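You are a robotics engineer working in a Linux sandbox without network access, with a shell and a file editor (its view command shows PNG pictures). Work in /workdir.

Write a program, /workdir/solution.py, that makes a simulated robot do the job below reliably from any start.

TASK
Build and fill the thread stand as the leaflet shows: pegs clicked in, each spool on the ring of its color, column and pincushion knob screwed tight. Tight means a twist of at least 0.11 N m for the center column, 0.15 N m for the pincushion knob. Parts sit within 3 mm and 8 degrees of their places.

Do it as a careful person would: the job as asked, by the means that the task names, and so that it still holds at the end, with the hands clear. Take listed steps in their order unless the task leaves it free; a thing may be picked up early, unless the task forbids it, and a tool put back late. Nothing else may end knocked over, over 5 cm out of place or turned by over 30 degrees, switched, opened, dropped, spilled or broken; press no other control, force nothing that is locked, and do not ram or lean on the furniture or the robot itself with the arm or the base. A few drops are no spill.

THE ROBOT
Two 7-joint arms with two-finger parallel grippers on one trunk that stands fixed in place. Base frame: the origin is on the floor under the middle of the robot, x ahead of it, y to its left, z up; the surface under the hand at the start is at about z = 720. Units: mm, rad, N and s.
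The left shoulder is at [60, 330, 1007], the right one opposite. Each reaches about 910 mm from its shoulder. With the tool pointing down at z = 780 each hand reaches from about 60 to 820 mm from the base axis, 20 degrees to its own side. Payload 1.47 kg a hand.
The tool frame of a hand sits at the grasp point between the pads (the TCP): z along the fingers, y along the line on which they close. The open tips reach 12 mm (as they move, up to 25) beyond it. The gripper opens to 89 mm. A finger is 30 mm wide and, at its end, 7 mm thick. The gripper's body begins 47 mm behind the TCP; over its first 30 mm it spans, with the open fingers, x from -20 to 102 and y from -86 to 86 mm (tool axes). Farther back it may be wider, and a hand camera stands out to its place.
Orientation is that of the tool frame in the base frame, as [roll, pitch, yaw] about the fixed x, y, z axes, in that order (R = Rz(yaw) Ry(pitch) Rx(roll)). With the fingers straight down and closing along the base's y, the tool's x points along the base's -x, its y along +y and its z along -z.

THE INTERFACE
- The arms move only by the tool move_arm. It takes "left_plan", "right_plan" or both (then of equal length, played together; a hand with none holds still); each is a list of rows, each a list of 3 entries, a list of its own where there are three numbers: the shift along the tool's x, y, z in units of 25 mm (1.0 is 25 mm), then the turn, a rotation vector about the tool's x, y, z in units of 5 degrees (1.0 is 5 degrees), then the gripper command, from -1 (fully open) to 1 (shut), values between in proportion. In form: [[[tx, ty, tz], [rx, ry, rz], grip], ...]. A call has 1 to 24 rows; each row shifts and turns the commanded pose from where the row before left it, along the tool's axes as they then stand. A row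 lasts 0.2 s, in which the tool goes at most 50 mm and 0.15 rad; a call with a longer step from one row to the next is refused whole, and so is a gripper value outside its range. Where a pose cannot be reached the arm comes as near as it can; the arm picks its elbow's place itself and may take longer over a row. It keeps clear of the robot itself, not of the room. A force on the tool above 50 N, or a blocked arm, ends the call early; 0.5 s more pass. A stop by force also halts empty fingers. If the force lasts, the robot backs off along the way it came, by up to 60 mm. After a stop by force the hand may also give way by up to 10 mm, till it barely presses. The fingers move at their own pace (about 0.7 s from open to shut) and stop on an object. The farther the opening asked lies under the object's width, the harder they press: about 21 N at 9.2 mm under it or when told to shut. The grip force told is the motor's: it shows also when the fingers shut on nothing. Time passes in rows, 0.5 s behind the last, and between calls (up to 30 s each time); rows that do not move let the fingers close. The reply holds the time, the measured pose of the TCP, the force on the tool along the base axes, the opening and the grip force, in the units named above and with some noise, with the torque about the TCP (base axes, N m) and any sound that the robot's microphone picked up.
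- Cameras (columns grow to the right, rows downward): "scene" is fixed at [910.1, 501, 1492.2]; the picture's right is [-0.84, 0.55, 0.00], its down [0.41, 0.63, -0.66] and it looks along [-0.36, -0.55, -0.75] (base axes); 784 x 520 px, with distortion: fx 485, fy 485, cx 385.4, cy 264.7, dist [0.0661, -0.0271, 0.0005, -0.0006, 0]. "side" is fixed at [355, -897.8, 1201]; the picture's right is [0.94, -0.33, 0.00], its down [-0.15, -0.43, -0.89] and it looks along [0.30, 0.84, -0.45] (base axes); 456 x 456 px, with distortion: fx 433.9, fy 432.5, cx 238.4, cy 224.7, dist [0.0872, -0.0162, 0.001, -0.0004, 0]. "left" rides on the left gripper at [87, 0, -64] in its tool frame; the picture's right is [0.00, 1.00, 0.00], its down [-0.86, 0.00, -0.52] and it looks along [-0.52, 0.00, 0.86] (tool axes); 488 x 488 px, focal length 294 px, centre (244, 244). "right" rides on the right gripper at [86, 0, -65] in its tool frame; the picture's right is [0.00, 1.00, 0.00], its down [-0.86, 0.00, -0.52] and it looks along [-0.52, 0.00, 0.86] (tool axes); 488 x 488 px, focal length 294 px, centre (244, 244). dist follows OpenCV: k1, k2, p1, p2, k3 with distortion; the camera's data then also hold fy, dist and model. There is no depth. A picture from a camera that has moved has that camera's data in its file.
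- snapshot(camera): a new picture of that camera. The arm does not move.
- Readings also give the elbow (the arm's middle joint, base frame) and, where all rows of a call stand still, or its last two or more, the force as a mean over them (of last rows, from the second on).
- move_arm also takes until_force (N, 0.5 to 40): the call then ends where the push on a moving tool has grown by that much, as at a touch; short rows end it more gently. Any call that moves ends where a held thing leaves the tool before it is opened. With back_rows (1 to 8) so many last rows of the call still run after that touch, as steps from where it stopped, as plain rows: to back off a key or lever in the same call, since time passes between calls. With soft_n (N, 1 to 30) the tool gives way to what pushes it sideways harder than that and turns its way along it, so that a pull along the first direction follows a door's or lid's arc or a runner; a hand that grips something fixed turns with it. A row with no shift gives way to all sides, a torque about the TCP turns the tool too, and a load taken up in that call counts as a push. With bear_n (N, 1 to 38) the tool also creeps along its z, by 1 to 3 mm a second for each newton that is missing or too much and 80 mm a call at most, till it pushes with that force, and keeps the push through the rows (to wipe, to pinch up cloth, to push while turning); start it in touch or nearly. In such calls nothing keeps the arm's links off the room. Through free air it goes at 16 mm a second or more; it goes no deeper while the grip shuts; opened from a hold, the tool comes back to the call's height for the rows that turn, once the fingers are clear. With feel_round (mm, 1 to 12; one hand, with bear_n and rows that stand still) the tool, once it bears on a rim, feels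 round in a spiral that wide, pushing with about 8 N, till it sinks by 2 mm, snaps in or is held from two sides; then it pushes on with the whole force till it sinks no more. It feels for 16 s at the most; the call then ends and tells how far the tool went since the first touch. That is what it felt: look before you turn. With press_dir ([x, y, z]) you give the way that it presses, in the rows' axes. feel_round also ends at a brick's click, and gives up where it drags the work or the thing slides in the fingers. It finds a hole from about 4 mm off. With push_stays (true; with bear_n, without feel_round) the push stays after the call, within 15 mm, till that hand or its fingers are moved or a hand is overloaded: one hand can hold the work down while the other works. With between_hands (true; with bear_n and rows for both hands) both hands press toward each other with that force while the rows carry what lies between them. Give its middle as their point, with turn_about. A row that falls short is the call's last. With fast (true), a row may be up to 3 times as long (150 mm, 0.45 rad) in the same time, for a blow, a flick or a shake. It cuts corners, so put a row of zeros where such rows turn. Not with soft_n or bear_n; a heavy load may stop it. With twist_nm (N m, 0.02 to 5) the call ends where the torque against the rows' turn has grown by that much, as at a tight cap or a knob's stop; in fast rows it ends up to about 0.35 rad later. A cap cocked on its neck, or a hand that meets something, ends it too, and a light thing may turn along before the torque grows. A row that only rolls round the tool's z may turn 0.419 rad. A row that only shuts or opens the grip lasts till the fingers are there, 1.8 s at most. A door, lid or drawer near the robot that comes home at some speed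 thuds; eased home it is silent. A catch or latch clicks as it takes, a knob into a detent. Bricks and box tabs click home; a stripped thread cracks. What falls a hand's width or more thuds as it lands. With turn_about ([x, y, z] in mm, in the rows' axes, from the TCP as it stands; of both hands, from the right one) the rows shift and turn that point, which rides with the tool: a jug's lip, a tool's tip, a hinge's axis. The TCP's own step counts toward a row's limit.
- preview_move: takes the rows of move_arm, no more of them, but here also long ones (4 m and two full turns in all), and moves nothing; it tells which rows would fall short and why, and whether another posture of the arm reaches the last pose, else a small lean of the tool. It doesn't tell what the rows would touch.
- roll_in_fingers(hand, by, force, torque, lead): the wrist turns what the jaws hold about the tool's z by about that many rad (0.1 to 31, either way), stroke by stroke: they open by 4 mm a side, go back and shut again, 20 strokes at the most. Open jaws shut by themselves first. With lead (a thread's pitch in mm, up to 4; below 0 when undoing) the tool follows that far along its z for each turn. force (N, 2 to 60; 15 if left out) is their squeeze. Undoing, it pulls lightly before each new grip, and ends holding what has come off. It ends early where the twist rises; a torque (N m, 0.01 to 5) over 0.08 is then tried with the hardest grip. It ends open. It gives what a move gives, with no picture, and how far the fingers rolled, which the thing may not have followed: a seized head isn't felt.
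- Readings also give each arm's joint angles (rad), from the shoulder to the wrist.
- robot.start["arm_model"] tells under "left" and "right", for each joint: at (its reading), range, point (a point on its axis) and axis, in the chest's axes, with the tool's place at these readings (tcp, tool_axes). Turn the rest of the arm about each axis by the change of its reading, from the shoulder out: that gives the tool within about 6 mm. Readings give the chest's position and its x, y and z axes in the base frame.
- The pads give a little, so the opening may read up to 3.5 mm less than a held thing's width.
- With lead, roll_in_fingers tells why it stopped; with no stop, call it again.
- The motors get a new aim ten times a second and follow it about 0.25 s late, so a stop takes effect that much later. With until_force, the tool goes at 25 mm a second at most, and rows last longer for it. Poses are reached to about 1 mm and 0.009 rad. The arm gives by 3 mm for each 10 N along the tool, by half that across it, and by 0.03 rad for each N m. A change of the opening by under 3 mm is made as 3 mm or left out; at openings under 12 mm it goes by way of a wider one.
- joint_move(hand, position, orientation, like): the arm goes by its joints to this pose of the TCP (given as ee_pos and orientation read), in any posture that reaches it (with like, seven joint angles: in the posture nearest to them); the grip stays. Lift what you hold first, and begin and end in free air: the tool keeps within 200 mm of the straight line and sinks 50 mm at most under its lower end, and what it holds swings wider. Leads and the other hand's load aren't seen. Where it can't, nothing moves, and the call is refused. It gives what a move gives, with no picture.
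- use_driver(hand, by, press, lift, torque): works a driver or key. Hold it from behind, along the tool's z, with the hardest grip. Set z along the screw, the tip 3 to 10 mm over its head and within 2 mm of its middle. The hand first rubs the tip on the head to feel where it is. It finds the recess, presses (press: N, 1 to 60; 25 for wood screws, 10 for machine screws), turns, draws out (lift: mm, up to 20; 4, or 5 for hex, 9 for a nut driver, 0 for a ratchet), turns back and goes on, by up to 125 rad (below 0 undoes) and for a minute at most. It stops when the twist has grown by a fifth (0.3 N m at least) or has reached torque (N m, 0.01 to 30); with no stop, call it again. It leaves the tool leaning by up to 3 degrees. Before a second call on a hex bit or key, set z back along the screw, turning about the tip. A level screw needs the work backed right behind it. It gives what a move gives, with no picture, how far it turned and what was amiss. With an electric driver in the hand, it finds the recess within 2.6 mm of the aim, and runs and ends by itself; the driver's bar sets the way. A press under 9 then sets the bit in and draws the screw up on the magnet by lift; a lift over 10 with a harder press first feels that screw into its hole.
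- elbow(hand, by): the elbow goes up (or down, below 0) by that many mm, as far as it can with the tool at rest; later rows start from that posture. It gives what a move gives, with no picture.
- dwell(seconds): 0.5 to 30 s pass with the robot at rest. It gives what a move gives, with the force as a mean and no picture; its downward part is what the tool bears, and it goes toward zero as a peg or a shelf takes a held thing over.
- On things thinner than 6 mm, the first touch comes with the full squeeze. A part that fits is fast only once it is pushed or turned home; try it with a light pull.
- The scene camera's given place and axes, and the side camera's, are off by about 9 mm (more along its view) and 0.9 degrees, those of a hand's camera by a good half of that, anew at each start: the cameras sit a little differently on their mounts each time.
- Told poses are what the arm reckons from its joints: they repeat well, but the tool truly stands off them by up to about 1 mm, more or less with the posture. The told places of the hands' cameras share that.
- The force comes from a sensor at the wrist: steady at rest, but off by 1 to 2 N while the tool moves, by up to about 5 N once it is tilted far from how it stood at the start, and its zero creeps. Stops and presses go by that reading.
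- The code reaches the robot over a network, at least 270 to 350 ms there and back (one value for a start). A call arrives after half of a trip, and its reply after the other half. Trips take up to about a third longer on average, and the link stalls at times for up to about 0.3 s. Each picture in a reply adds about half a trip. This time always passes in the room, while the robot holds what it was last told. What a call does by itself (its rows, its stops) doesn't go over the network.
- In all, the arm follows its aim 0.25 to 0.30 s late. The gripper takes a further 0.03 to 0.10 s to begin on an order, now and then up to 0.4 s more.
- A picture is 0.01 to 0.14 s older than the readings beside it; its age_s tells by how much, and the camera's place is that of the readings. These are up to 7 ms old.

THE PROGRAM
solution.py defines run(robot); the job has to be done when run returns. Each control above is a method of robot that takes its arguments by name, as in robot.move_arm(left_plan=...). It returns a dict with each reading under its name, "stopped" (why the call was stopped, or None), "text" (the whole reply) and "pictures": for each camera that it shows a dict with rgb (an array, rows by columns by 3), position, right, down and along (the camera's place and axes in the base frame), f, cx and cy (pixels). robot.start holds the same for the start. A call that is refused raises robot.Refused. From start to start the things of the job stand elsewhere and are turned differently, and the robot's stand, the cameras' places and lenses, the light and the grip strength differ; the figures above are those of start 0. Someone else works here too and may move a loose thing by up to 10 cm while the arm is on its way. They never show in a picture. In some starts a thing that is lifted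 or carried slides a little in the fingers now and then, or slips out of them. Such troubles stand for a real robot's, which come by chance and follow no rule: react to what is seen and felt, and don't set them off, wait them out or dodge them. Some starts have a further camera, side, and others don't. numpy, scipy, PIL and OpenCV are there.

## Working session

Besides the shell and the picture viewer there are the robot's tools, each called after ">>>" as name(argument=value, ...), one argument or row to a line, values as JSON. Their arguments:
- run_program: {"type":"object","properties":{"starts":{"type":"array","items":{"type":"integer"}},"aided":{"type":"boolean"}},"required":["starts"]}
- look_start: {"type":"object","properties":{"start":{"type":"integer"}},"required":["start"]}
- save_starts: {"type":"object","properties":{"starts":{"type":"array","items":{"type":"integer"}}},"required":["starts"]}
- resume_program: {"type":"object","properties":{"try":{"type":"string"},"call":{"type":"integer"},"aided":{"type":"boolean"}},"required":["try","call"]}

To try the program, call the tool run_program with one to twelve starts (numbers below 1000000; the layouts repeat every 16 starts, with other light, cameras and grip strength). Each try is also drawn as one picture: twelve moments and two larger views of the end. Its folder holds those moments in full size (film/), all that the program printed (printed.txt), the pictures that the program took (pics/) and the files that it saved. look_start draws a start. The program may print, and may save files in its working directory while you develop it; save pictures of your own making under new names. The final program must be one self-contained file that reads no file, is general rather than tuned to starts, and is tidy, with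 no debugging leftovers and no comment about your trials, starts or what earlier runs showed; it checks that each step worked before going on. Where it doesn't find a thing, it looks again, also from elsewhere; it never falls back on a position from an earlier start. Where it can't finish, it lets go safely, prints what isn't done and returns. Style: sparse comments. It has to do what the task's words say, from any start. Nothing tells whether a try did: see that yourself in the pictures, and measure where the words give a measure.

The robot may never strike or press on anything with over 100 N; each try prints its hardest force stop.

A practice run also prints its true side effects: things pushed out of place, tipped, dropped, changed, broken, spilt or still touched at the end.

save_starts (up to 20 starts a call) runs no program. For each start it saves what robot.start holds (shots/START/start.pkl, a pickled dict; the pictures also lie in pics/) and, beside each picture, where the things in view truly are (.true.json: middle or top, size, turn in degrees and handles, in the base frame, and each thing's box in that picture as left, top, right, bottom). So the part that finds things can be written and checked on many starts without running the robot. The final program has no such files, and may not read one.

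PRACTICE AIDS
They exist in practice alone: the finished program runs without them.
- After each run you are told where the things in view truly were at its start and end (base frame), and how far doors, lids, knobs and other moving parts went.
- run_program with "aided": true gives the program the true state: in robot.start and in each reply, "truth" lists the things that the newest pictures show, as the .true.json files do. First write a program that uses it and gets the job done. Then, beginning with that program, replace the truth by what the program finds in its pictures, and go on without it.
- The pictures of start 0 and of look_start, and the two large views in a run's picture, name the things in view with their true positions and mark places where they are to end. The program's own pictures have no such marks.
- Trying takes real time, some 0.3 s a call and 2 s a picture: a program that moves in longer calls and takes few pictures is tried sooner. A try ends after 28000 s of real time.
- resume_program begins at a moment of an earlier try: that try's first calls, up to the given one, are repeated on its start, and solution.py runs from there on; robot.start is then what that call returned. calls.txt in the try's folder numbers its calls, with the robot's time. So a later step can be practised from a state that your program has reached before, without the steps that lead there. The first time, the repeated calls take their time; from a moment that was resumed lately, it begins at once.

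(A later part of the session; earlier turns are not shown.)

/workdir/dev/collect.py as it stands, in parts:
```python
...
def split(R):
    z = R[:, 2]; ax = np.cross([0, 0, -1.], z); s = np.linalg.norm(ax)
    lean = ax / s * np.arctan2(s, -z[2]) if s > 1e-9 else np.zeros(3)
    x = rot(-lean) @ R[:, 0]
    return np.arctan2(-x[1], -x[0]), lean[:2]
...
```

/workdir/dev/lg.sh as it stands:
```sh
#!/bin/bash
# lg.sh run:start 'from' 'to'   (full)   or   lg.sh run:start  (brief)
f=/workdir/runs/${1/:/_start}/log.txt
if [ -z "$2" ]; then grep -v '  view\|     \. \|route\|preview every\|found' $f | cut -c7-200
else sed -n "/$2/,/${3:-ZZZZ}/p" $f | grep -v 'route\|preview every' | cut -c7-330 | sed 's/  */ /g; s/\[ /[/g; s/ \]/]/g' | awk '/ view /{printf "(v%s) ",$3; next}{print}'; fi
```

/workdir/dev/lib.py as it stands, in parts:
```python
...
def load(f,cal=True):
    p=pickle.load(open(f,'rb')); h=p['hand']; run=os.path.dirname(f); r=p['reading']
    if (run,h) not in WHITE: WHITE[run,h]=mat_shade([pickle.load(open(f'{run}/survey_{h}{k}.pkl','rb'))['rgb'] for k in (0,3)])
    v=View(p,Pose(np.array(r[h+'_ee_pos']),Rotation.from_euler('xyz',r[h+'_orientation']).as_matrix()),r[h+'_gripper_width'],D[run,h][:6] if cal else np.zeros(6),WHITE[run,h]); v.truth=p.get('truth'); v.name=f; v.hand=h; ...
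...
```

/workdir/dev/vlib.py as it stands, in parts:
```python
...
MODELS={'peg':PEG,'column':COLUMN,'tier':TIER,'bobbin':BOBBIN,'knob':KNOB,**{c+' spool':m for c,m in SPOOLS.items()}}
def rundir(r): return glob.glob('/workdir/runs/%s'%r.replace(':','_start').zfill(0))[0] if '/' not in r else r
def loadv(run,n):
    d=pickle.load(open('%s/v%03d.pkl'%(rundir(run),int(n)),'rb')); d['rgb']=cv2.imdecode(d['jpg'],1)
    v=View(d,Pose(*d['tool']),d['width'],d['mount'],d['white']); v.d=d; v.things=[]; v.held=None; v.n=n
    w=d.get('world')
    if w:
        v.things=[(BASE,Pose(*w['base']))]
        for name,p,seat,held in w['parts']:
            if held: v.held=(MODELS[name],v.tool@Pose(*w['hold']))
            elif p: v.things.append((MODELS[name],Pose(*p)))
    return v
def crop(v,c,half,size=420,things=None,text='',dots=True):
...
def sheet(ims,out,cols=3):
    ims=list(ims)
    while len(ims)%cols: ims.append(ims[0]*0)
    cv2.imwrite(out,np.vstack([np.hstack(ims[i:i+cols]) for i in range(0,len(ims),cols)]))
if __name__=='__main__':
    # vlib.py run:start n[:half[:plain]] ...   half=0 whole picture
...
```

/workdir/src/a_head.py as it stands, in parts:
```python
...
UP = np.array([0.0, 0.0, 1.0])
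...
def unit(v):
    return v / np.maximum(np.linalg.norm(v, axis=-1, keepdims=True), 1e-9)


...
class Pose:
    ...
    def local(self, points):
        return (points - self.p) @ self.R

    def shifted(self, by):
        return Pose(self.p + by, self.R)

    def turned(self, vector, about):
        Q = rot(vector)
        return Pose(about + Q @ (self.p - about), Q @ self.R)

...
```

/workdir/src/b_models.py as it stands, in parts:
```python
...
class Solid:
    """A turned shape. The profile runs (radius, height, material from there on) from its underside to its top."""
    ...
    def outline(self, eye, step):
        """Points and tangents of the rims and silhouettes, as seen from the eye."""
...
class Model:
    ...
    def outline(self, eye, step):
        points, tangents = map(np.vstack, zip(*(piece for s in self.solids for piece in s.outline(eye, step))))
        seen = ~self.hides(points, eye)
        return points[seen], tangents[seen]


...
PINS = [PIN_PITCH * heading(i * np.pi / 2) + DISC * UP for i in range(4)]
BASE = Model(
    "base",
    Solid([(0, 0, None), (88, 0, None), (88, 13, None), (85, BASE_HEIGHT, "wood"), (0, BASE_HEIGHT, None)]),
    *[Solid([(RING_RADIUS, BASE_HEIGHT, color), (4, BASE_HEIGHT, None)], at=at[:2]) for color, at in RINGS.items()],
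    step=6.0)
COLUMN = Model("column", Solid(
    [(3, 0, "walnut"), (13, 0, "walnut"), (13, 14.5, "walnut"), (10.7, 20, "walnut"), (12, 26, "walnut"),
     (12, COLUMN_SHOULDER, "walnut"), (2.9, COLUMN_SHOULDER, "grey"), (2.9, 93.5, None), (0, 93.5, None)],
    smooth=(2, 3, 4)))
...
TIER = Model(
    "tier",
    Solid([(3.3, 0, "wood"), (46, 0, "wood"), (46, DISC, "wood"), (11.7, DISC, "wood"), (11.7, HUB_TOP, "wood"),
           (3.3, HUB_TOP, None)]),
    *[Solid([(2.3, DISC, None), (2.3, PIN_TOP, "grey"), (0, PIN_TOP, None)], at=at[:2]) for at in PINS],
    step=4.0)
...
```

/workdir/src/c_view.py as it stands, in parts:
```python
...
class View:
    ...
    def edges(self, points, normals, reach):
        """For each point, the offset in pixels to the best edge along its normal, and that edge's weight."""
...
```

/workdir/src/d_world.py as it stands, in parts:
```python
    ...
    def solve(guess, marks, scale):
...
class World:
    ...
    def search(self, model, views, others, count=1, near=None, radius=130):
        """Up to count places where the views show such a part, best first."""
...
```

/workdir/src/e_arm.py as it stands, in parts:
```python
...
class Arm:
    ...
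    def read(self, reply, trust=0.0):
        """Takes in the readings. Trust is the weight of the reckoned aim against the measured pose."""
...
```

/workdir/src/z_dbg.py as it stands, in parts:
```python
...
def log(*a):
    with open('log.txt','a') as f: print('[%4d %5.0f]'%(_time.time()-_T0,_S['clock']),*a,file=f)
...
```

```bash
cd /workdir; sed -n '/= peg at orange/,/= peg at red/p' runs/007_start9/log.txt | cut -c1-60 | sed 's/  */ /g' | awk '{printf "%s; ", substr($0,1,24)}'; echo; echo; sed -n '/= purple spool/,/= blue spool/p' runs/007_start9/log.txt | cut -c1-60 | sed 's/  */ /g' | awk '{printf "%s; ", substr($0,1,24)}'; echo; dev/lg.sh 007:6 | cut -c1-170 | sed -n '4,32p'
```

```text
[1004 330] ===== peg at ; [1005 330] plan peg left; [1007 330] preview every; [1007 330] route 0 3 [47; [1012 334] . l [475. 184; [1013 334] view 34 left; [1013 334] measure peg [; [1013 334] route 0 1 [54; [1016 337] . l [549.1 18; [1018 337] view 35 left; [1018 337] measure peg [; [1021 339] . l [549.3 18; [1025 341] . l [549.5 18; [1029 342] . l [549.4 18; [1029 342] gripped 6.6 [; [1034 343] . l [549.7 18; [1035 343] route 0 3 [60; [1043 346] . l [606.9 -1; [1045 346] view 36 left; [1045 346] in hand peg f; [1045 346] carrier base ; [1045 346] route 0 3 [65; [1051 349] . l [652.5 49; [1053 349] view 37 left; [1053 349] in hand peg f; [1059 351] . l [652.7 49; [1066 352] . l [653.6 49; [1072 353] . l [652.3 50; [1080 355] . l [653.5 49; [1080 355] at [ 0.59 -0.; [1080 355] at [ 0.59 -0.; [1088 356] . l [653.5 49; [1088 356] at [ 0.47 -0.; [1097 358] . l [655.6 50; [1097 358] at [2.7 0.9 0; [1106 360] . l [655.4 50; [1108 361] . l [653.1 49; [1112 363] . l [653.1 49; [1114 364] . l [652.8 50; [1116 365] . l [653.6 50; [1122 367] . l [653.9 49; [1122 367] tips [ 0.41 -; [1138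 370] . l [660. 47.; [1138 370] tips [ 7.18 -; [1144 371] . l [657.1 48; [1144 371] route 0 1 [64; [1151 373] . l [645.4 -2; [1153 373] view 38 left; [1153 373] route 0 1 [65; [1157 375] . l [651.3 50; [1159 375] view 39 left; [1159 375] placed peg at; [1159 375] ===== peg at ; 

[2332 706] ===== purple ; [2332 706] route 0 1 [ 4; [2339 711] . r [ 401.4 -; [2339 711] plan purple s; [2339 711] preview every; [2339 711] route 0 1 [52; [2343 714] . l [522.6 18; [2344 714] view 82 left; [2344 714] measure purpl; [2344 714] route 0 1 [59; [2347 717] . l [597.6 18; [2348 717] view 83 left; [2348 717] measure purpl; [2351 720] . l [596.7 18; [2353 722] . l [596.6 18; [2356 723] . l [596.5 18; [2356 723] gripped 29.6 ; [2358 724] . l [596.7 18; [2358 724] route 0 3 [64; [2366 729] . l [640.8 25; [2367 729] view 84 left; [2367 729] in hand purpl; [2367 729] carrier peg [; [2367 729] route 0 3 [59; [2371 732] . l [589.5 -3; [2372 732] view 85 left; [2372 732] in hand purpl; [2375 734] . l [589.8 -3; [2378 735] . l [589.9 -3; [2381 736] . l [589.8 -3; [2383 737] . l [589.9 -3; [2383 737] at [-0.02 -0.; [2383 737] at [-0.02 -0.; [2394 742] . l [589.9 -3; [2394 742] at [-0.11 -0.; [2394 742] at [-0.11 -0.; [2399 743] . l [590. -33; [2400 744] . l [590. -33; [2400 744] route 0 3 [59; [2405 747] . l [593.6 41; [2406 747] view 86 left; [2406 747] route 0 3 [58; [2410 749] . l [590.3 -3; [2411 749] view 87 left; [2411 749] placed purple; [2411 749] ===== blue sp; 
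   69] plan column right  pitch 78 w 5.8 depth 8.0 open 14.8 [ 773.64 -422.82  752.7    -4.24    0.33   -0.15] [486.54 -47.9  813.71  -2.97   0.24  -1.34]
  104] measure column [ 760.32 -381.41  734.95] moved [ 0.17  2.27 -2.57] tilt 92.9 0.66 0.66
  106] measure column [ 760.07 -382.53  736.62] moved [-0.26 -1.12  1.68] tilt 92.2 0.66 0.66
  110] early touch [-0.5 -0.2  6.2]
  112] replan
  112] plan column right  pitch 78 w 5.8 depth 7.0 open 12.5 [ 773.77 -422.14  752.05   -4.24    0.34   -0.14] [485.58 -48.07 813.92  -2.97   0.24  -1.34]
  116] measure column [ 758.57 -382.47  735.01] moved [-1.49  0.06 -1.62] tilt 92.8 0.69 0.69
  118] measure column [ 758.45 -384.24  737.4 ] moved [-0.13 -1.77  2.39] tilt 91.8 0.67 0.68
  123] early touch [0.1 0.8 2.8]
  124] replan
  124] plan column right  pitch 78 w 5.8 depth 8.0 open 12.5 [ 772.29 -423.41  752.14   -4.24    0.34   -0.14] [486.54 -47.9  813.71  -2.97   0.24  -1.34]
  128] measure column [ 758.64 -382.8   735.27] moved [ 0.19  1.43 -2.13] tilt 92.7 0.68 0.68
  131] measure column [ 758.67 -384.76  737.46] moved [ 0.04 -1.95  2.19] tilt 91.7 0.65 0.66
  136] early touch [ 0.3 -0.   3.9]
  137] replan
  137] plan column right  pitch 78 w 5.8 depth 8.0 open 14.8 [ 772.5  -423.9   752.3    -4.24    0.34   -0.14] [486.54 -47.9  813.71  -2.97   0.24  -1.34]
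  140] measure column [ 758.46 -382.53  735.34] moved [-0.21  2.23 -2.12] tilt 92.7 0.62 0.62
  143] measure column [ 758.41 -383.52  736.79] moved [-0.05 -0.99  1.45] tilt 92.1 0.65 0.66
  147] early touch [0.4 0.4 5.4]
  149] replan
  149] plan column right  pitch 78 w 5.8 depth 7.0 open 12.5 [ 772.14 -423.08  752.3    -4.24    0.34   -0.14] [485.58 -48.07 813.92  -2.97   0.24  -1.34]
  152] measure column [ 758.56 -382.45  735.21] moved [ 0.15  1.06 -1.58] tilt 92.7 0.66 0.66
  155] measure column [ 758.4  -383.34  736.57] moved [-0.16 -0.89  1.36] tilt 92.0 0.65 0.66
  159] early touch [-0.   0.9  4. ]
  161] replan
  161] plan column right  pitch 78 w 5.8 depth 7.0 open 12.5 [ 772.18 -422.88  752.11   -4.24    0.34   -0.14] [485.58 -48.07 813.92  -2.97   0.24  -1.34]
  164] measure column [ 758.64 -382.45  735.13] moved [ 0.24  0.9  -1.44] tilt 92.7 0.65 0.65
  167] measure column [ 758.53 -383.39  736.38] moved [-0.11 -0.95  1.25] tilt 92.1 0.67 0.69
  171] early touch [ 0.  -0.1  4.5]
```

```bash
cd /workdir; cat > tmp/a.py <<'E'
import sys; sys.path.insert(0,'dev')
from vlib import *
ims=[]
for r,n in (('007:6',19),('007:6',20),('007:9',19),('007:9',20),('007:14',19),('007:14',20)):
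    v=loadv(r,n); nxt=loadv(r,n+1)
    th=[t for t in nxt.things if t[0] is COLUMN] or [t for t in v.things if t[0] is COLUMN]
    ims.append(crop(v,th[0][1](COLUMN.middle),56,size=520,things=th,text=r+' '+str(n),dots=n==20))
sheet(ims,'tmp/v.png',3)
E
python3 tmp/a.py
```

```text
(no output)
```

View /workdir/tmp/v.png

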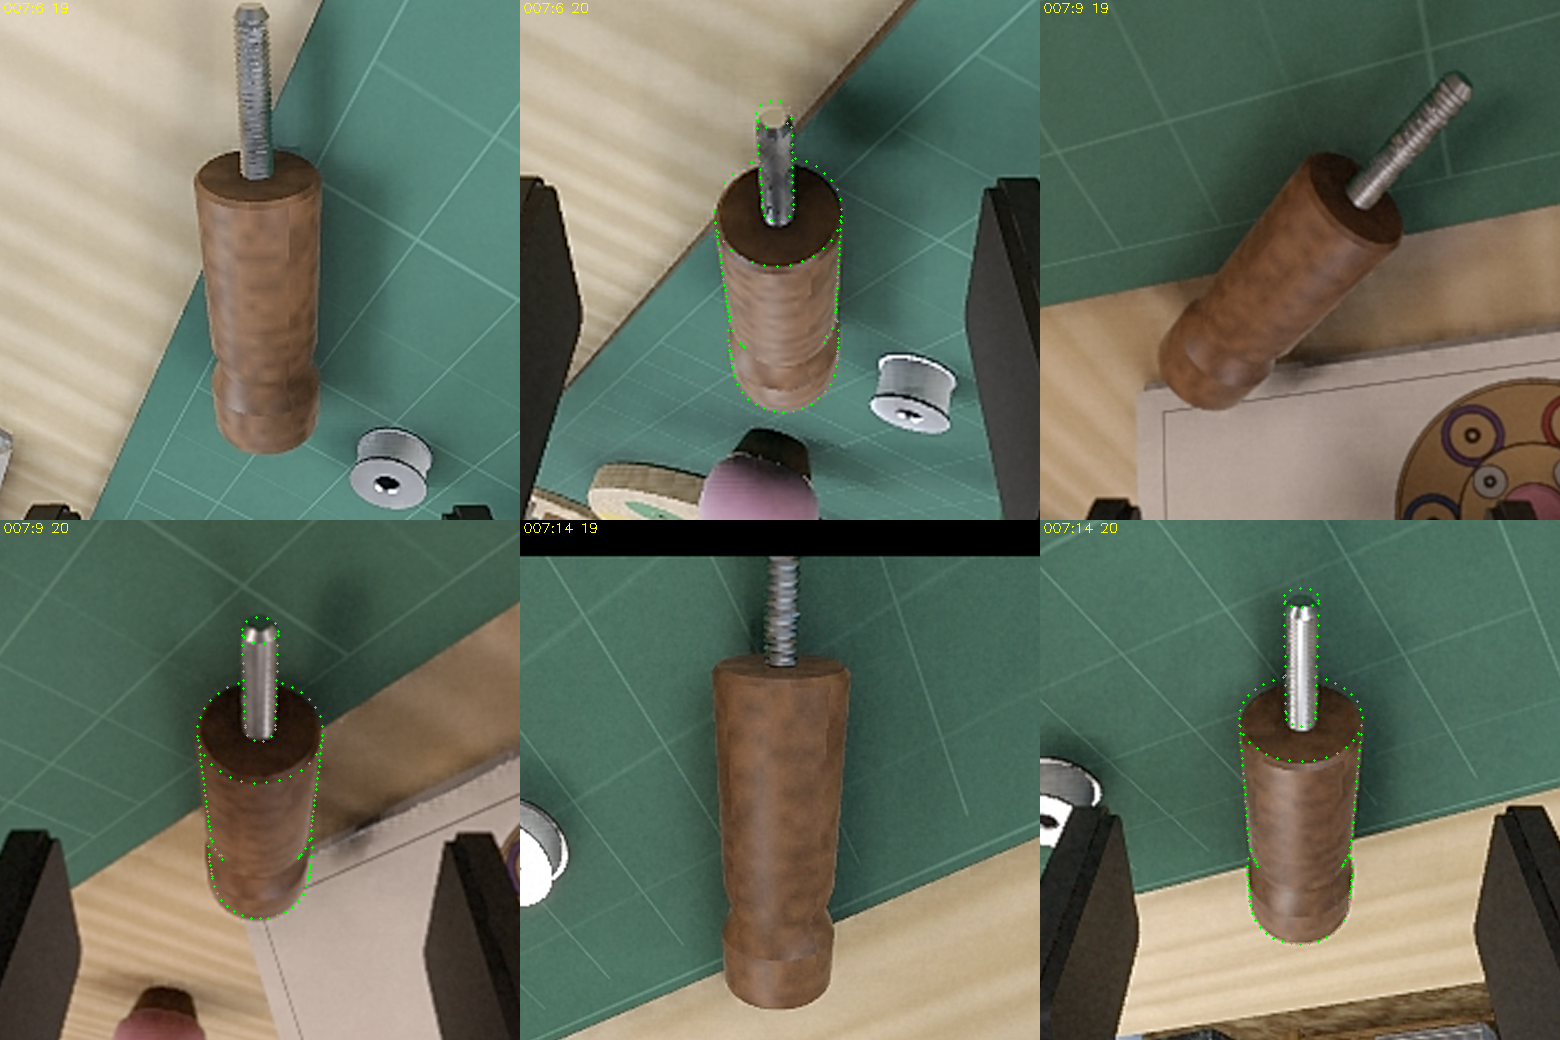

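```bash
cd /workdir; cat > dev/shape4.py <<'E'
import sys, re; sys.path.insert(0,'dev')
from vlib import *
def groups(kind,runs,maxn=14):
    out=[]
    for run in runs:
        L=open(rundir(run)+'/log.txt').read().split('\n'); vs=[]; k=0
        for l in L:
            m=re.search(r'view (\d+)',l)
            if m: vs.append(int(m.group(1))); continue
            m=re.search(r'measure ((?:\w+ )?%s) \[([^]]*)\]'%kind,l)
            if 'plan' in l: k=0
            if m:
                k+=1
                if k==2 and os.path.exists('%s/v%03d.pkl'%(rundir(run),vs[-1]+1)): out.append((run,vs[-2:],m.group(1),np.array(m.group(2).split(),float),vs[-1]))
    rng=np.random.default_rng(0); res=[]; seen=[]
    for i in rng.permutation(len(out)):
        run,ns,name,c,n=out[i]
        if any(r==run and np.linalg.norm(c-cc)<8 for r,cc in seen) or len(res)>=maxn: continue
        seen.append((run,c)); V=[loadv(run,n) for n in ns]; m=MODELS[name]
        pose=min([p for mm,p in V[-1].things if mm is m],key=lambda p:np.linalg.norm(p(m.middle)-c))
        res.append([V,pose,[t for t in V[-1].things if t[1] is not pose and t[0] is not BASE]])
    return res
def fit(make,P,G,prior,iters=8):
    names=list(P); x0=np.array([P[n] for n in names],float); x=x0.copy()
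    nodes=lambda x:[np.c_[s.r,s.h] for s in make(dict(zip(names,x))).solids]
    for it in range(iters):
        M=make(dict(zip(names,x))); N0=nodes(x); dN=[[(a-b)/0.01 for a,b in zip(nodes(x+0.01*np.eye(len(x))[k]),N0)] for k in range(len(x))]
        rows=[]; n=len(x); reach=3 if it<3 else 2
        for g,(V,pose,others) in enumerate(G):
            c=pose(M.middle)
            for v in V:
                pts,nor=v.outline(M,pose,others)
                if not len(pts): continue
                off,w=v.edges(pts,nor,reach); q=v.camera.local(pts)
                sl=np.c_[nor,-(nor*q[:,:2]).sum(1)/q[:,2]]*v.f/q[:,2:]@v.camera.R.T
                J=np.zeros((len(pts),n+6*len(G))); J[:,n+6*g:n+6*g+6]=np.c_[sl,np.cross(pts-c,sl)]
                loc=pose.local(pts); best=np.full(len(pts),1e9)
                for si,s in enumerate(M.solids):
                    d=loc-s.at; rho=np.hypot(d[:,0],d[:,1]); rad=unit(d*[1,1,0])@pose.R.T; rh=np.c_[rho,d[:,2]]
                    for i in range(len(s.r)-1):
                        a,b=N0[si][i],N0[si][i+1]; t=np.clip((rh-a)@(b-a)/max((b-a)@(b-a),1e-9),0,1); dist=np.linalg.norm(rh-a-t[:,None]*(b-a),axis=1); u=dist<best; best[u]=dist[u]
                        for k in range(n):
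                            dd=(1-t)[:,None]*dN[k][si][i]+t[:,None]*dN[k][si][i+1]
                            J[u,k]=((sl*rad).sum(1)*dd[:,0]+sl@pose.axis*dd[:,1])[u]
                rows.append(np.c_[J,off,w])
        R=np.vstack(rows); J,off,w=R[:,:-2],R[:,-2],R[:,-1]
        Pm=np.diag(np.r_[[1/prior**2]*n,[1/9,1/9,1/9,400,400,400]*len(G)]); st=np.zeros(J.shape[1]); cur=np.r_[x-x0,np.zeros(6*len(G))]
        for sc in (2,1,.6,.4):
            W=J.T*w/(1+((J@st-off)/sc)**2); st=np.linalg.solve(W@J+Pm,W@off-Pm@cur)
        x+=st[:n]
        for g,gr in enumerate(G):
            s=st[n+6*g:n+6*g+6]; gr[1]=gr[1].turned(s[3:],gr[1](M.middle)).shifted(s[:3])
    print({k:round(float(a),2) for k,a in zip(names,x)},'median resid',np.median(np.abs(off[w>.3])).round(2),len(G),'groups')
    return make(dict(zip(names,x)))
W='walnut'
SH={'column':(lambda p:Model('column',Solid([(3,0,W),(p['rf'],0,W),(p['rf'],p['hf'],W),(p['rn'],p['hn'],W),(p['rb'],p['hb'],W),(p['rb'],p['hs']-p['c'],W),(p['rb']-p['c'],p['hs'],W),(p['rr'],p['hs'],'grey'),(p['rr'],p['ht']-1.5,'grey'),(p['rt'],p['ht'],None),(0,p['ht'],None)],smooth=(2,3,4,5,8))),dict(rf=13,hf=14.5,rn=10.7,hn=20,rb=12,hb=26,hs=66,c=1,rr=2.9,ht=93.5,rt=2)),
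 'spool':(lambda p:Model('spool',Solid([(p['b'],0,'wood'),(p['r'],0,'wood'),(p['r'],p['f'],'wood'),(p['t'],p['f'],'red'),(p['t'],p['h']-p['f'],'wood'),(p['r'],p['h']-p['f'],'wood'),(p['r'],p['h'],'wood'),(p['b'],p['h'],None)])),dict(b=4,r=15,f=3,t=13.7,h=44)),
 'tier':(lambda p:Model('tier',Solid([(p['b'],0,'wood'),(p['r'],0,'wood'),(p['r'],p['d'],'wood'),(p['hr'],p['d'],'wood'),(p['hr'],p['hh'],'wood'),(p['b'],p['hh'],None)]),*[Solid([(p['pr'],p['d'],None),(p['pr'],p['ph'],'grey'),(0,p['ph'],None)],at=a[:2]) for a in PINS],step=3.0),dict(b=3.3,r=46,d=6,hr=11.7,hh=18,pr=2.3,ph=22.5)),
}
if __name__=='__main__':
    kind=sys.argv[1]; G=groups(kind,sys.argv[2:]); M=fit(*SH[kind],G,2.0)
    print([ (g[1].p.round(1).tolist(),round(np.degrees(g[1].tilt),1)) for g in G])
    sheet([crop(v,g[1](M.middle),M.size*1.1,size=380,things=[(M,g[1])]) for g in G[:4] for v in g[0]],'tmp/v.png',4)
E
python3 dev/shape4.py spool 007:3 007:9 007:14;  python3 dev/shape4.py tier 007:9 007:14; python3 dev/shape4.py column 006:6 006:9 007:3 007:6 007:9 007:14
```

```text
{'b': 4.12, 'r': 15.03, 'f': 2.52, 't': 13.85, 'h': 41.21} median resid 0.28 14 groups
[([505.7, -144.0, 727.6], np.float64(0.2)), ([525.0, -371.0, 728.5], np.float64(0.4)), ([493.4, -8.3, 728.4], np.float64(0.4)), ([480.5, -175.6, 727.6], np.float64(0.6)), ([589.2, 205.2, 727.5], np.float64(0.2)), ([505.1, 13.3, 728.3], np.float64(0.7)), ([597.8, -202.4, 728.4], np.float64(0.2)), ([764.9, 267.8, 727.7], np.float64(0.2)), ([648.0, -392.0, 728.1], np.float64(0.3)), ([497.8, -295.9, 727.9], np.float64(0.4)), ([533.6, 276.4, 728.4], np.float64(0.4)), ([492.9, -55.0, 728.5], np.float64(0.3)), ([601.8, -352.1, 728.3], np.float64(0.5)), ([524.6, 49.5, 728.1], np.float64(0.3))]
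{'b': 3.48, 'r': 45.66, 'd': 5.41, 'hr': 11.88, 'hh': 17.54, 'pr': 2.48, 'ph': 21.34} median resid 0.31 1 groups
[([730.9, 177.6, 727.0], np.float64(0.2))]
{'rf': 12.81, 'hf': 13.8, 'rn': 10.83, 'hn': 19.33, 'rb': 12.02, 'hb': 25.11, 'hs': 65.28, 'c': 1.04, 'rr': 2.94, 'ht': 93.27, 'rt': 1.99} median resid 0.31 11 groups
[([793.5, -191.1, 735.4], np.float64(88.2)), ([738.4, -342.7, 738.9], np.float64(91.5)), ([704.8, -196.3, 726.2], np.float64(0.3)), ([740.4, -341.9, 739.3], np.float64(91.4)), ([715.4, -243.2, 738.9], np.float64(91.7)), ([683.0, -284.1, 726.1], np.float64(0.1)), ([503.3, -407.5, 726.4], np.float64(0.2)), ([793.3, -190.8, 735.9], np.float64(88.2)), ([706.3, -196.8, 726.6], np.float64(0.3)), ([501.5, -43.5, 726.0], np.float64(0.2)), ([682.1, -505.4, 738.9], np.float64(91.4))]
```

View /workdir/tmp/v.png

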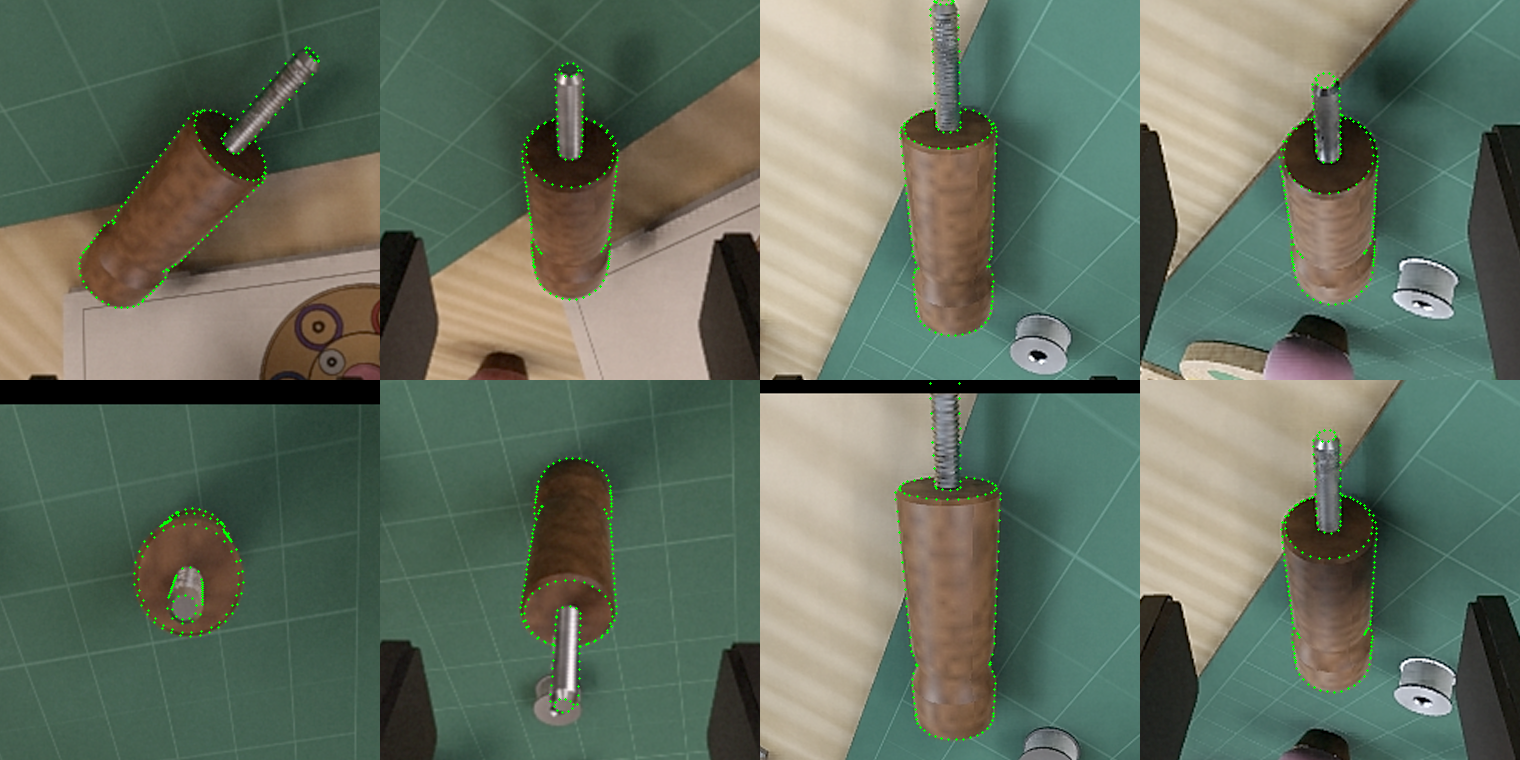

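```bash
cd /workdir; cat > tmp/a.py <<'E'
import sys; sys.path.insert(0,'dev')
from shape4 import *
G=groups('spool',['007:9','007:3'],4)
ims=[crop(g[0][1],g[1](UP*22),28,size=400,dots=False) for g in G]
for r,n,h in (('007:9',78,30),('007:9',101,50),('007:9',105,50),('007:9',106,50)):
    v=loadv(r,n); th=v.held or [t for t in v.things if t[0] is TIER][0]
    ims.append(crop(v,th[1](th[0].middle) if n!=106 else np.array([645,-13,815.]),h,size=400,things=[th],dots=n==78))
sheet(ims,'tmp/v.png',4)
E
python3 tmp/a.py
```

```text
(no output)
```

View /workdir/tmp/v.png

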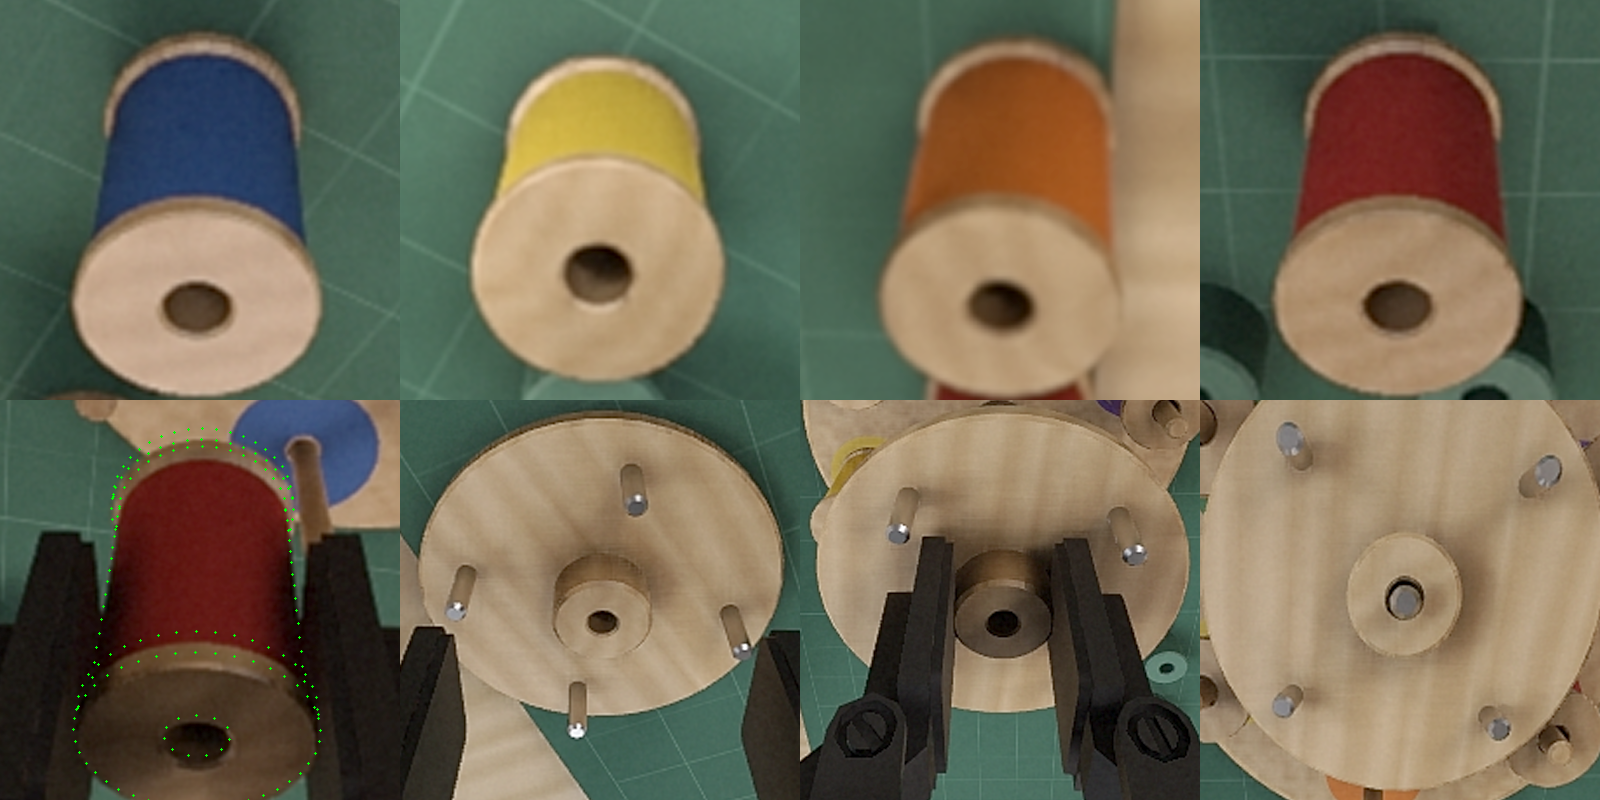

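```bash
cd /workdir; for s in 3 14; do dev/lg.sh 007:$s 'rolled' 'placed center' | sed 's/ q \[[^]]*\]//; s/; the commanded pose is now the measured one//' | grep -v ' at \[' | cut -c1-190; done;  dev/lg.sh 007:14 '= bobbin tier' | sed 's/ q \[[^]]*\]//' | tail -22 | cut -c1-260 | grep -v '^ "\|~~'; dev/lg.sh 007:3 | tail -32 | head -14 | cut -c1-180
```

```text
 205] . r [646.5 -65.4 807.5] [0.34 0. 0.01] F [-0.2 0. -0.2] T [0. -0.04 -0.01] w 34.8 0.0 | fingers rolled: 20.071 | strokes: 7
 239] . r [646.3 -65.3 807.7] [-3.48 0.01 0.02] F [-0.1 0.3 -0.2] T [-0.07 -0.02 0.] w 34.8 0.1 | fingers rolled: 4.765 | strokes: 4 | stopped: the twist at the wrist rose to the torque aske
 241] . r [645.6 -64.9 807.5] [-1.25 0.01 0.02] F [0. 0.3 -0.6] T [-0.03 -0.01 0.01] w 34.8 0.1
 242] . r [645.7 -65.6 807.5] [-1.25 0.01 0.02] F [-2.1 0.2 -0.1] T [0.01 -0.07 -0.02] w 23.3 27.8
 244] . r [645.9 -65.5 807.5] [-1.25 0.01 0.02] F [-12. -5.2 14.4] T [-0.02 0.03 0.03] w 23.3 28.1
 247] . r [645.9 -65.7 807.4] [-1.52 0.01 0.01] F [-1.5 0.3 0.1] T [-0.03 -0.06 -0.14] w 23.3 28.1 | stopped in row 6 (right hand): the torque grew by the amount asked
 248] . r [646. -65.7 807.4] [-1.51 0.01 0.01] F [0.1 0.1 -0.2] T [-0.03 -0.01 0.01] w 30.7 0.0
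 250] . r [646.2 -65.6 870.4] [-1.51 0.01 0.01] F [0. 0.1 -0.3] T [-0.01 0. 0.01] w 30.7 0.1
 252] . r [650.3 -140.1 893.8] [-1.52 0.01 0.01] F [0.1 0.2 -0.1] T [-0.04 0. 0.01] w 60.0 0.2
(v26)  254] . r [647.4 -80.7 894.3] [-1.52 0.01 0.01] F [-0.2 -0.1 -0.3] T [0.01 -0.05 0.] w 59.5 0.1
(v27)  254] carrier base [646.74 -64.46 724.93] 0.48 24.9 0.74
 254] placed center column [-0.21 -0.85 -1.27] 0.8 0.0 0.69
 203] . r [645.9 -65.1 806.6] [0.51 -0.01 0.01] F [-0.4 0.1 -0.2] T [-0.02 -0.06 0.] w 34.9 0.0 | fingers rolled: 18.675 | strokes: 7
 239] . r [644.9 -65.4 805.4] [-4.75 -0. 0.01] F [0. -0.1 0.] T [0.01 0. 0.] w 34.9 0.0 | fingers rolled: 5.393 | strokes: 4 | stopped: the twist at the wrist rose to the torque asked for
 242] . r [644.2 -64.8 806.] [-1.33 -0. 0.01] F [0.3 0.2 -0.3] T [-0.03 0.03 -0.01] w 34.9 0.1
 243] . r [644.6 -65.3 806.1] [-1.34 -0. 0.01] F [0.4 0.1 -0.1] T [0. -0.07 -0.01] w 23.0 27.5
 244] . r [644.7 -65.3 806.1] [-1.34 0. 0.01] F [-7.2 -3.9 12.5] T [-0.04 -0.03 -0.01] w 23.0 27.9
 249] . r [644.6 -64.9 804.8] [-1.75 0. 0.] F [-0.5 0.1 0.4] T [-0.02 -0.03 -0.19] w 23.0 27.9 | stopped in row 9 (right hand): the torque grew by the amount asked
 250] . r [644.6 -64.9 804.8] [-1.75 0. 0.] F [-0.2 0.1 -0.4] T [-0.02 -0.03 -0.01] w 30.2 0.1
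 252] . r [644.8 -64.4 868.7] [-1.75 0. 0.] F [-0.3 0. -0.7] T [-0.01 -0.05 -0.01] w 31.0 0.0
 253] . r [633.1 -139.7 896.3] [-1.75 0. 0.] F [-0.2 0. -0.1] T [0. -0.04 -0.02] w 59.8 0.0
(v26)  256] . r [645.8 -65. 897.2] [-1.75 -0.25 0.05] F [-0.2 0. -0.3] T [-0.02 -0.04 0.] w 59.8 0.1
(v27)  256] carrier base [645.07 -66.29 725.34] 0.5 17.0 0.74
 256] placed center column [-0.19 -1.01 -0.23] 0.9 -0.0 0.61
b.work()
lf.fill(seat)
lf.fit(part, seat, plan)
ews = [self.look_at(arm, self.seat_pose(seat)(mouth), plan.place)]
lf.travel(arm, pose, opening, rest=1)
m.go(*waypoints, opening=opening, rest=rest)
ise Trouble(f"the {self.name} arm didn't get there ({self.reply['stopped'] or 'out of reach'})")
ath>.Trouble: the left arm didn't get there (out of reach)

 914] . l [400.1 430.4 980.5] [1.78 0. -0.] F [0.7 -1.1 0.2] T [0.15 0.12 0.] w 23.8 27.2
  737] plan purple spool left  pitch -36 w 30 depth 3.0 open 44 [411.57 122.03 748.31   3.23   0.09  -0.94] [497.52 285.22 775.82   5.24  -0.54  -0.31]
  744] measure purple spool [439.7  124.1  733.86] moved [ 0.43 -0.52 -1.45] tilt 90.0 0.67 0.67
  747] measure purple spool [439.66 124.29 733.89] moved [-0.05  0.19  0.04] tilt 89.9 0.71 0.71
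  752] gripped 29.5 [-0.52  0.16 22.69] [-0.588  0.    -0.809]
  753] Traceback (most recent call last):
 "solution.py", line 1493, in run
b.work()
~~~~~~^^
 "solution.py", line 1487, in work
lf.fill(seat)
~~~~~~~^^^^^^
 "solution.py", line 1476, in fill
lf.set_down(part, plan)
~~~~~~~~~~~^^^^^^^^^^^^
```

```bash
cd /workdir; cat > tmp/a.py <<'E'
import sys; sys.path.insert(0,'dev')
from shape4 import *
w='wood'
mk=lambda p:Model('spool',Solid([(p['b'],0,w),(p['r']-p['c'],0,w),(p['r'],p['c'],w),(p['r'],p['f'],w),(p['t'],p['f']+p['g'],'red'),(p['t'],p['h']-p['f']-p['g'],w),(p['r'],p['h']-p['f'],w),(p['r'],p['h']-p['c'],w),(p['r']-p['c'],p['h'],w),(p['b'],p['h'],None)],smooth=(1,2,3,6,7,8)))
G=groups('spool',['007:3','007:9','007:14'])
M=fit(mk,dict(b=4,r=15,c=1,f=3,g=0.5,t=13.7,h=44),G,1.0,10)
print([round(g[1].p[2],1) for g in G])
sheet([crop(v,g[1](M.middle),M.size*1.1,size=380,things=[(M,g[1])]) for g in G[:4] for v in g[0]],'tmp/v.png',4)
a=pickle.load(open('shots/0/start.pkl','rb'))['arm_model']['left']
print({k:(v if k!='joints' else [j['range'] for j in v]) for k,v in a.items()} if isinstance(a,dict) else a)
E
python3 tmp/a.py | cut -c1-900
```

```text
{'b': 4.11, 'r': 14.99, 'c': 0.06, 'f': 2.65, 'g': 0.11, 't': 13.93, 'h': 41.86} median resid 0.23 14 groups
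[np.float64(727.1), np.float64(727.8), np.float64(727.8), np.float64(727.1), np.float64(727.0), np.float64(727.8), np.float64(727.7), np.float64(727.2), np.float64(727.5), np.float64(727.3), np.float64(727.9), np.float64(728.0), np.float64(727.6), np.float64(727.4)]
{'at': [0.71227, -0.12427, -0.20246, 2.04273, -0.02635, 1.22033, -2.62131], 'range': [[-3.05433, 3.05433], [-2.02458, 2.05949], [-3.05433, 3.05433], [-0.05236, 3.15905], [-3.05433, 3.05433], [-1.65806, 3.10669], [-3.05433, 3.05433]], 'point': [[60.0, 330.0, 0.0], [60.0, 330.0, 0.0], [32.5, 353.7, 290.7], [78.0, 328.4, 297.1], [381.3, 157.0, 252.5], [381.3, 157.0, 252.5], [447.2, 119.2, 155.5]], 'axis': [[0.0, 0.0, -1.0], [0.6535, 0.7569, 0.0], [0.0939, -0.081, -0.9923], [0.4891, 0.8719, -0.0249], [-0.8151, 0.467, 0.3429], [0.4971, 0.8677, -0.0002], [-0.0003, 0.0005, 1.0]], 'slides': [False, False, False, False, False, False, False], 'tcp': [447.3, 119.1, 5.7], 'tool_axes': [[-1.0, -0.0001, -0.0003], [-0.0001, 1.0, -0.0005], [0.0003, -0.0005, -1.0]]}
```

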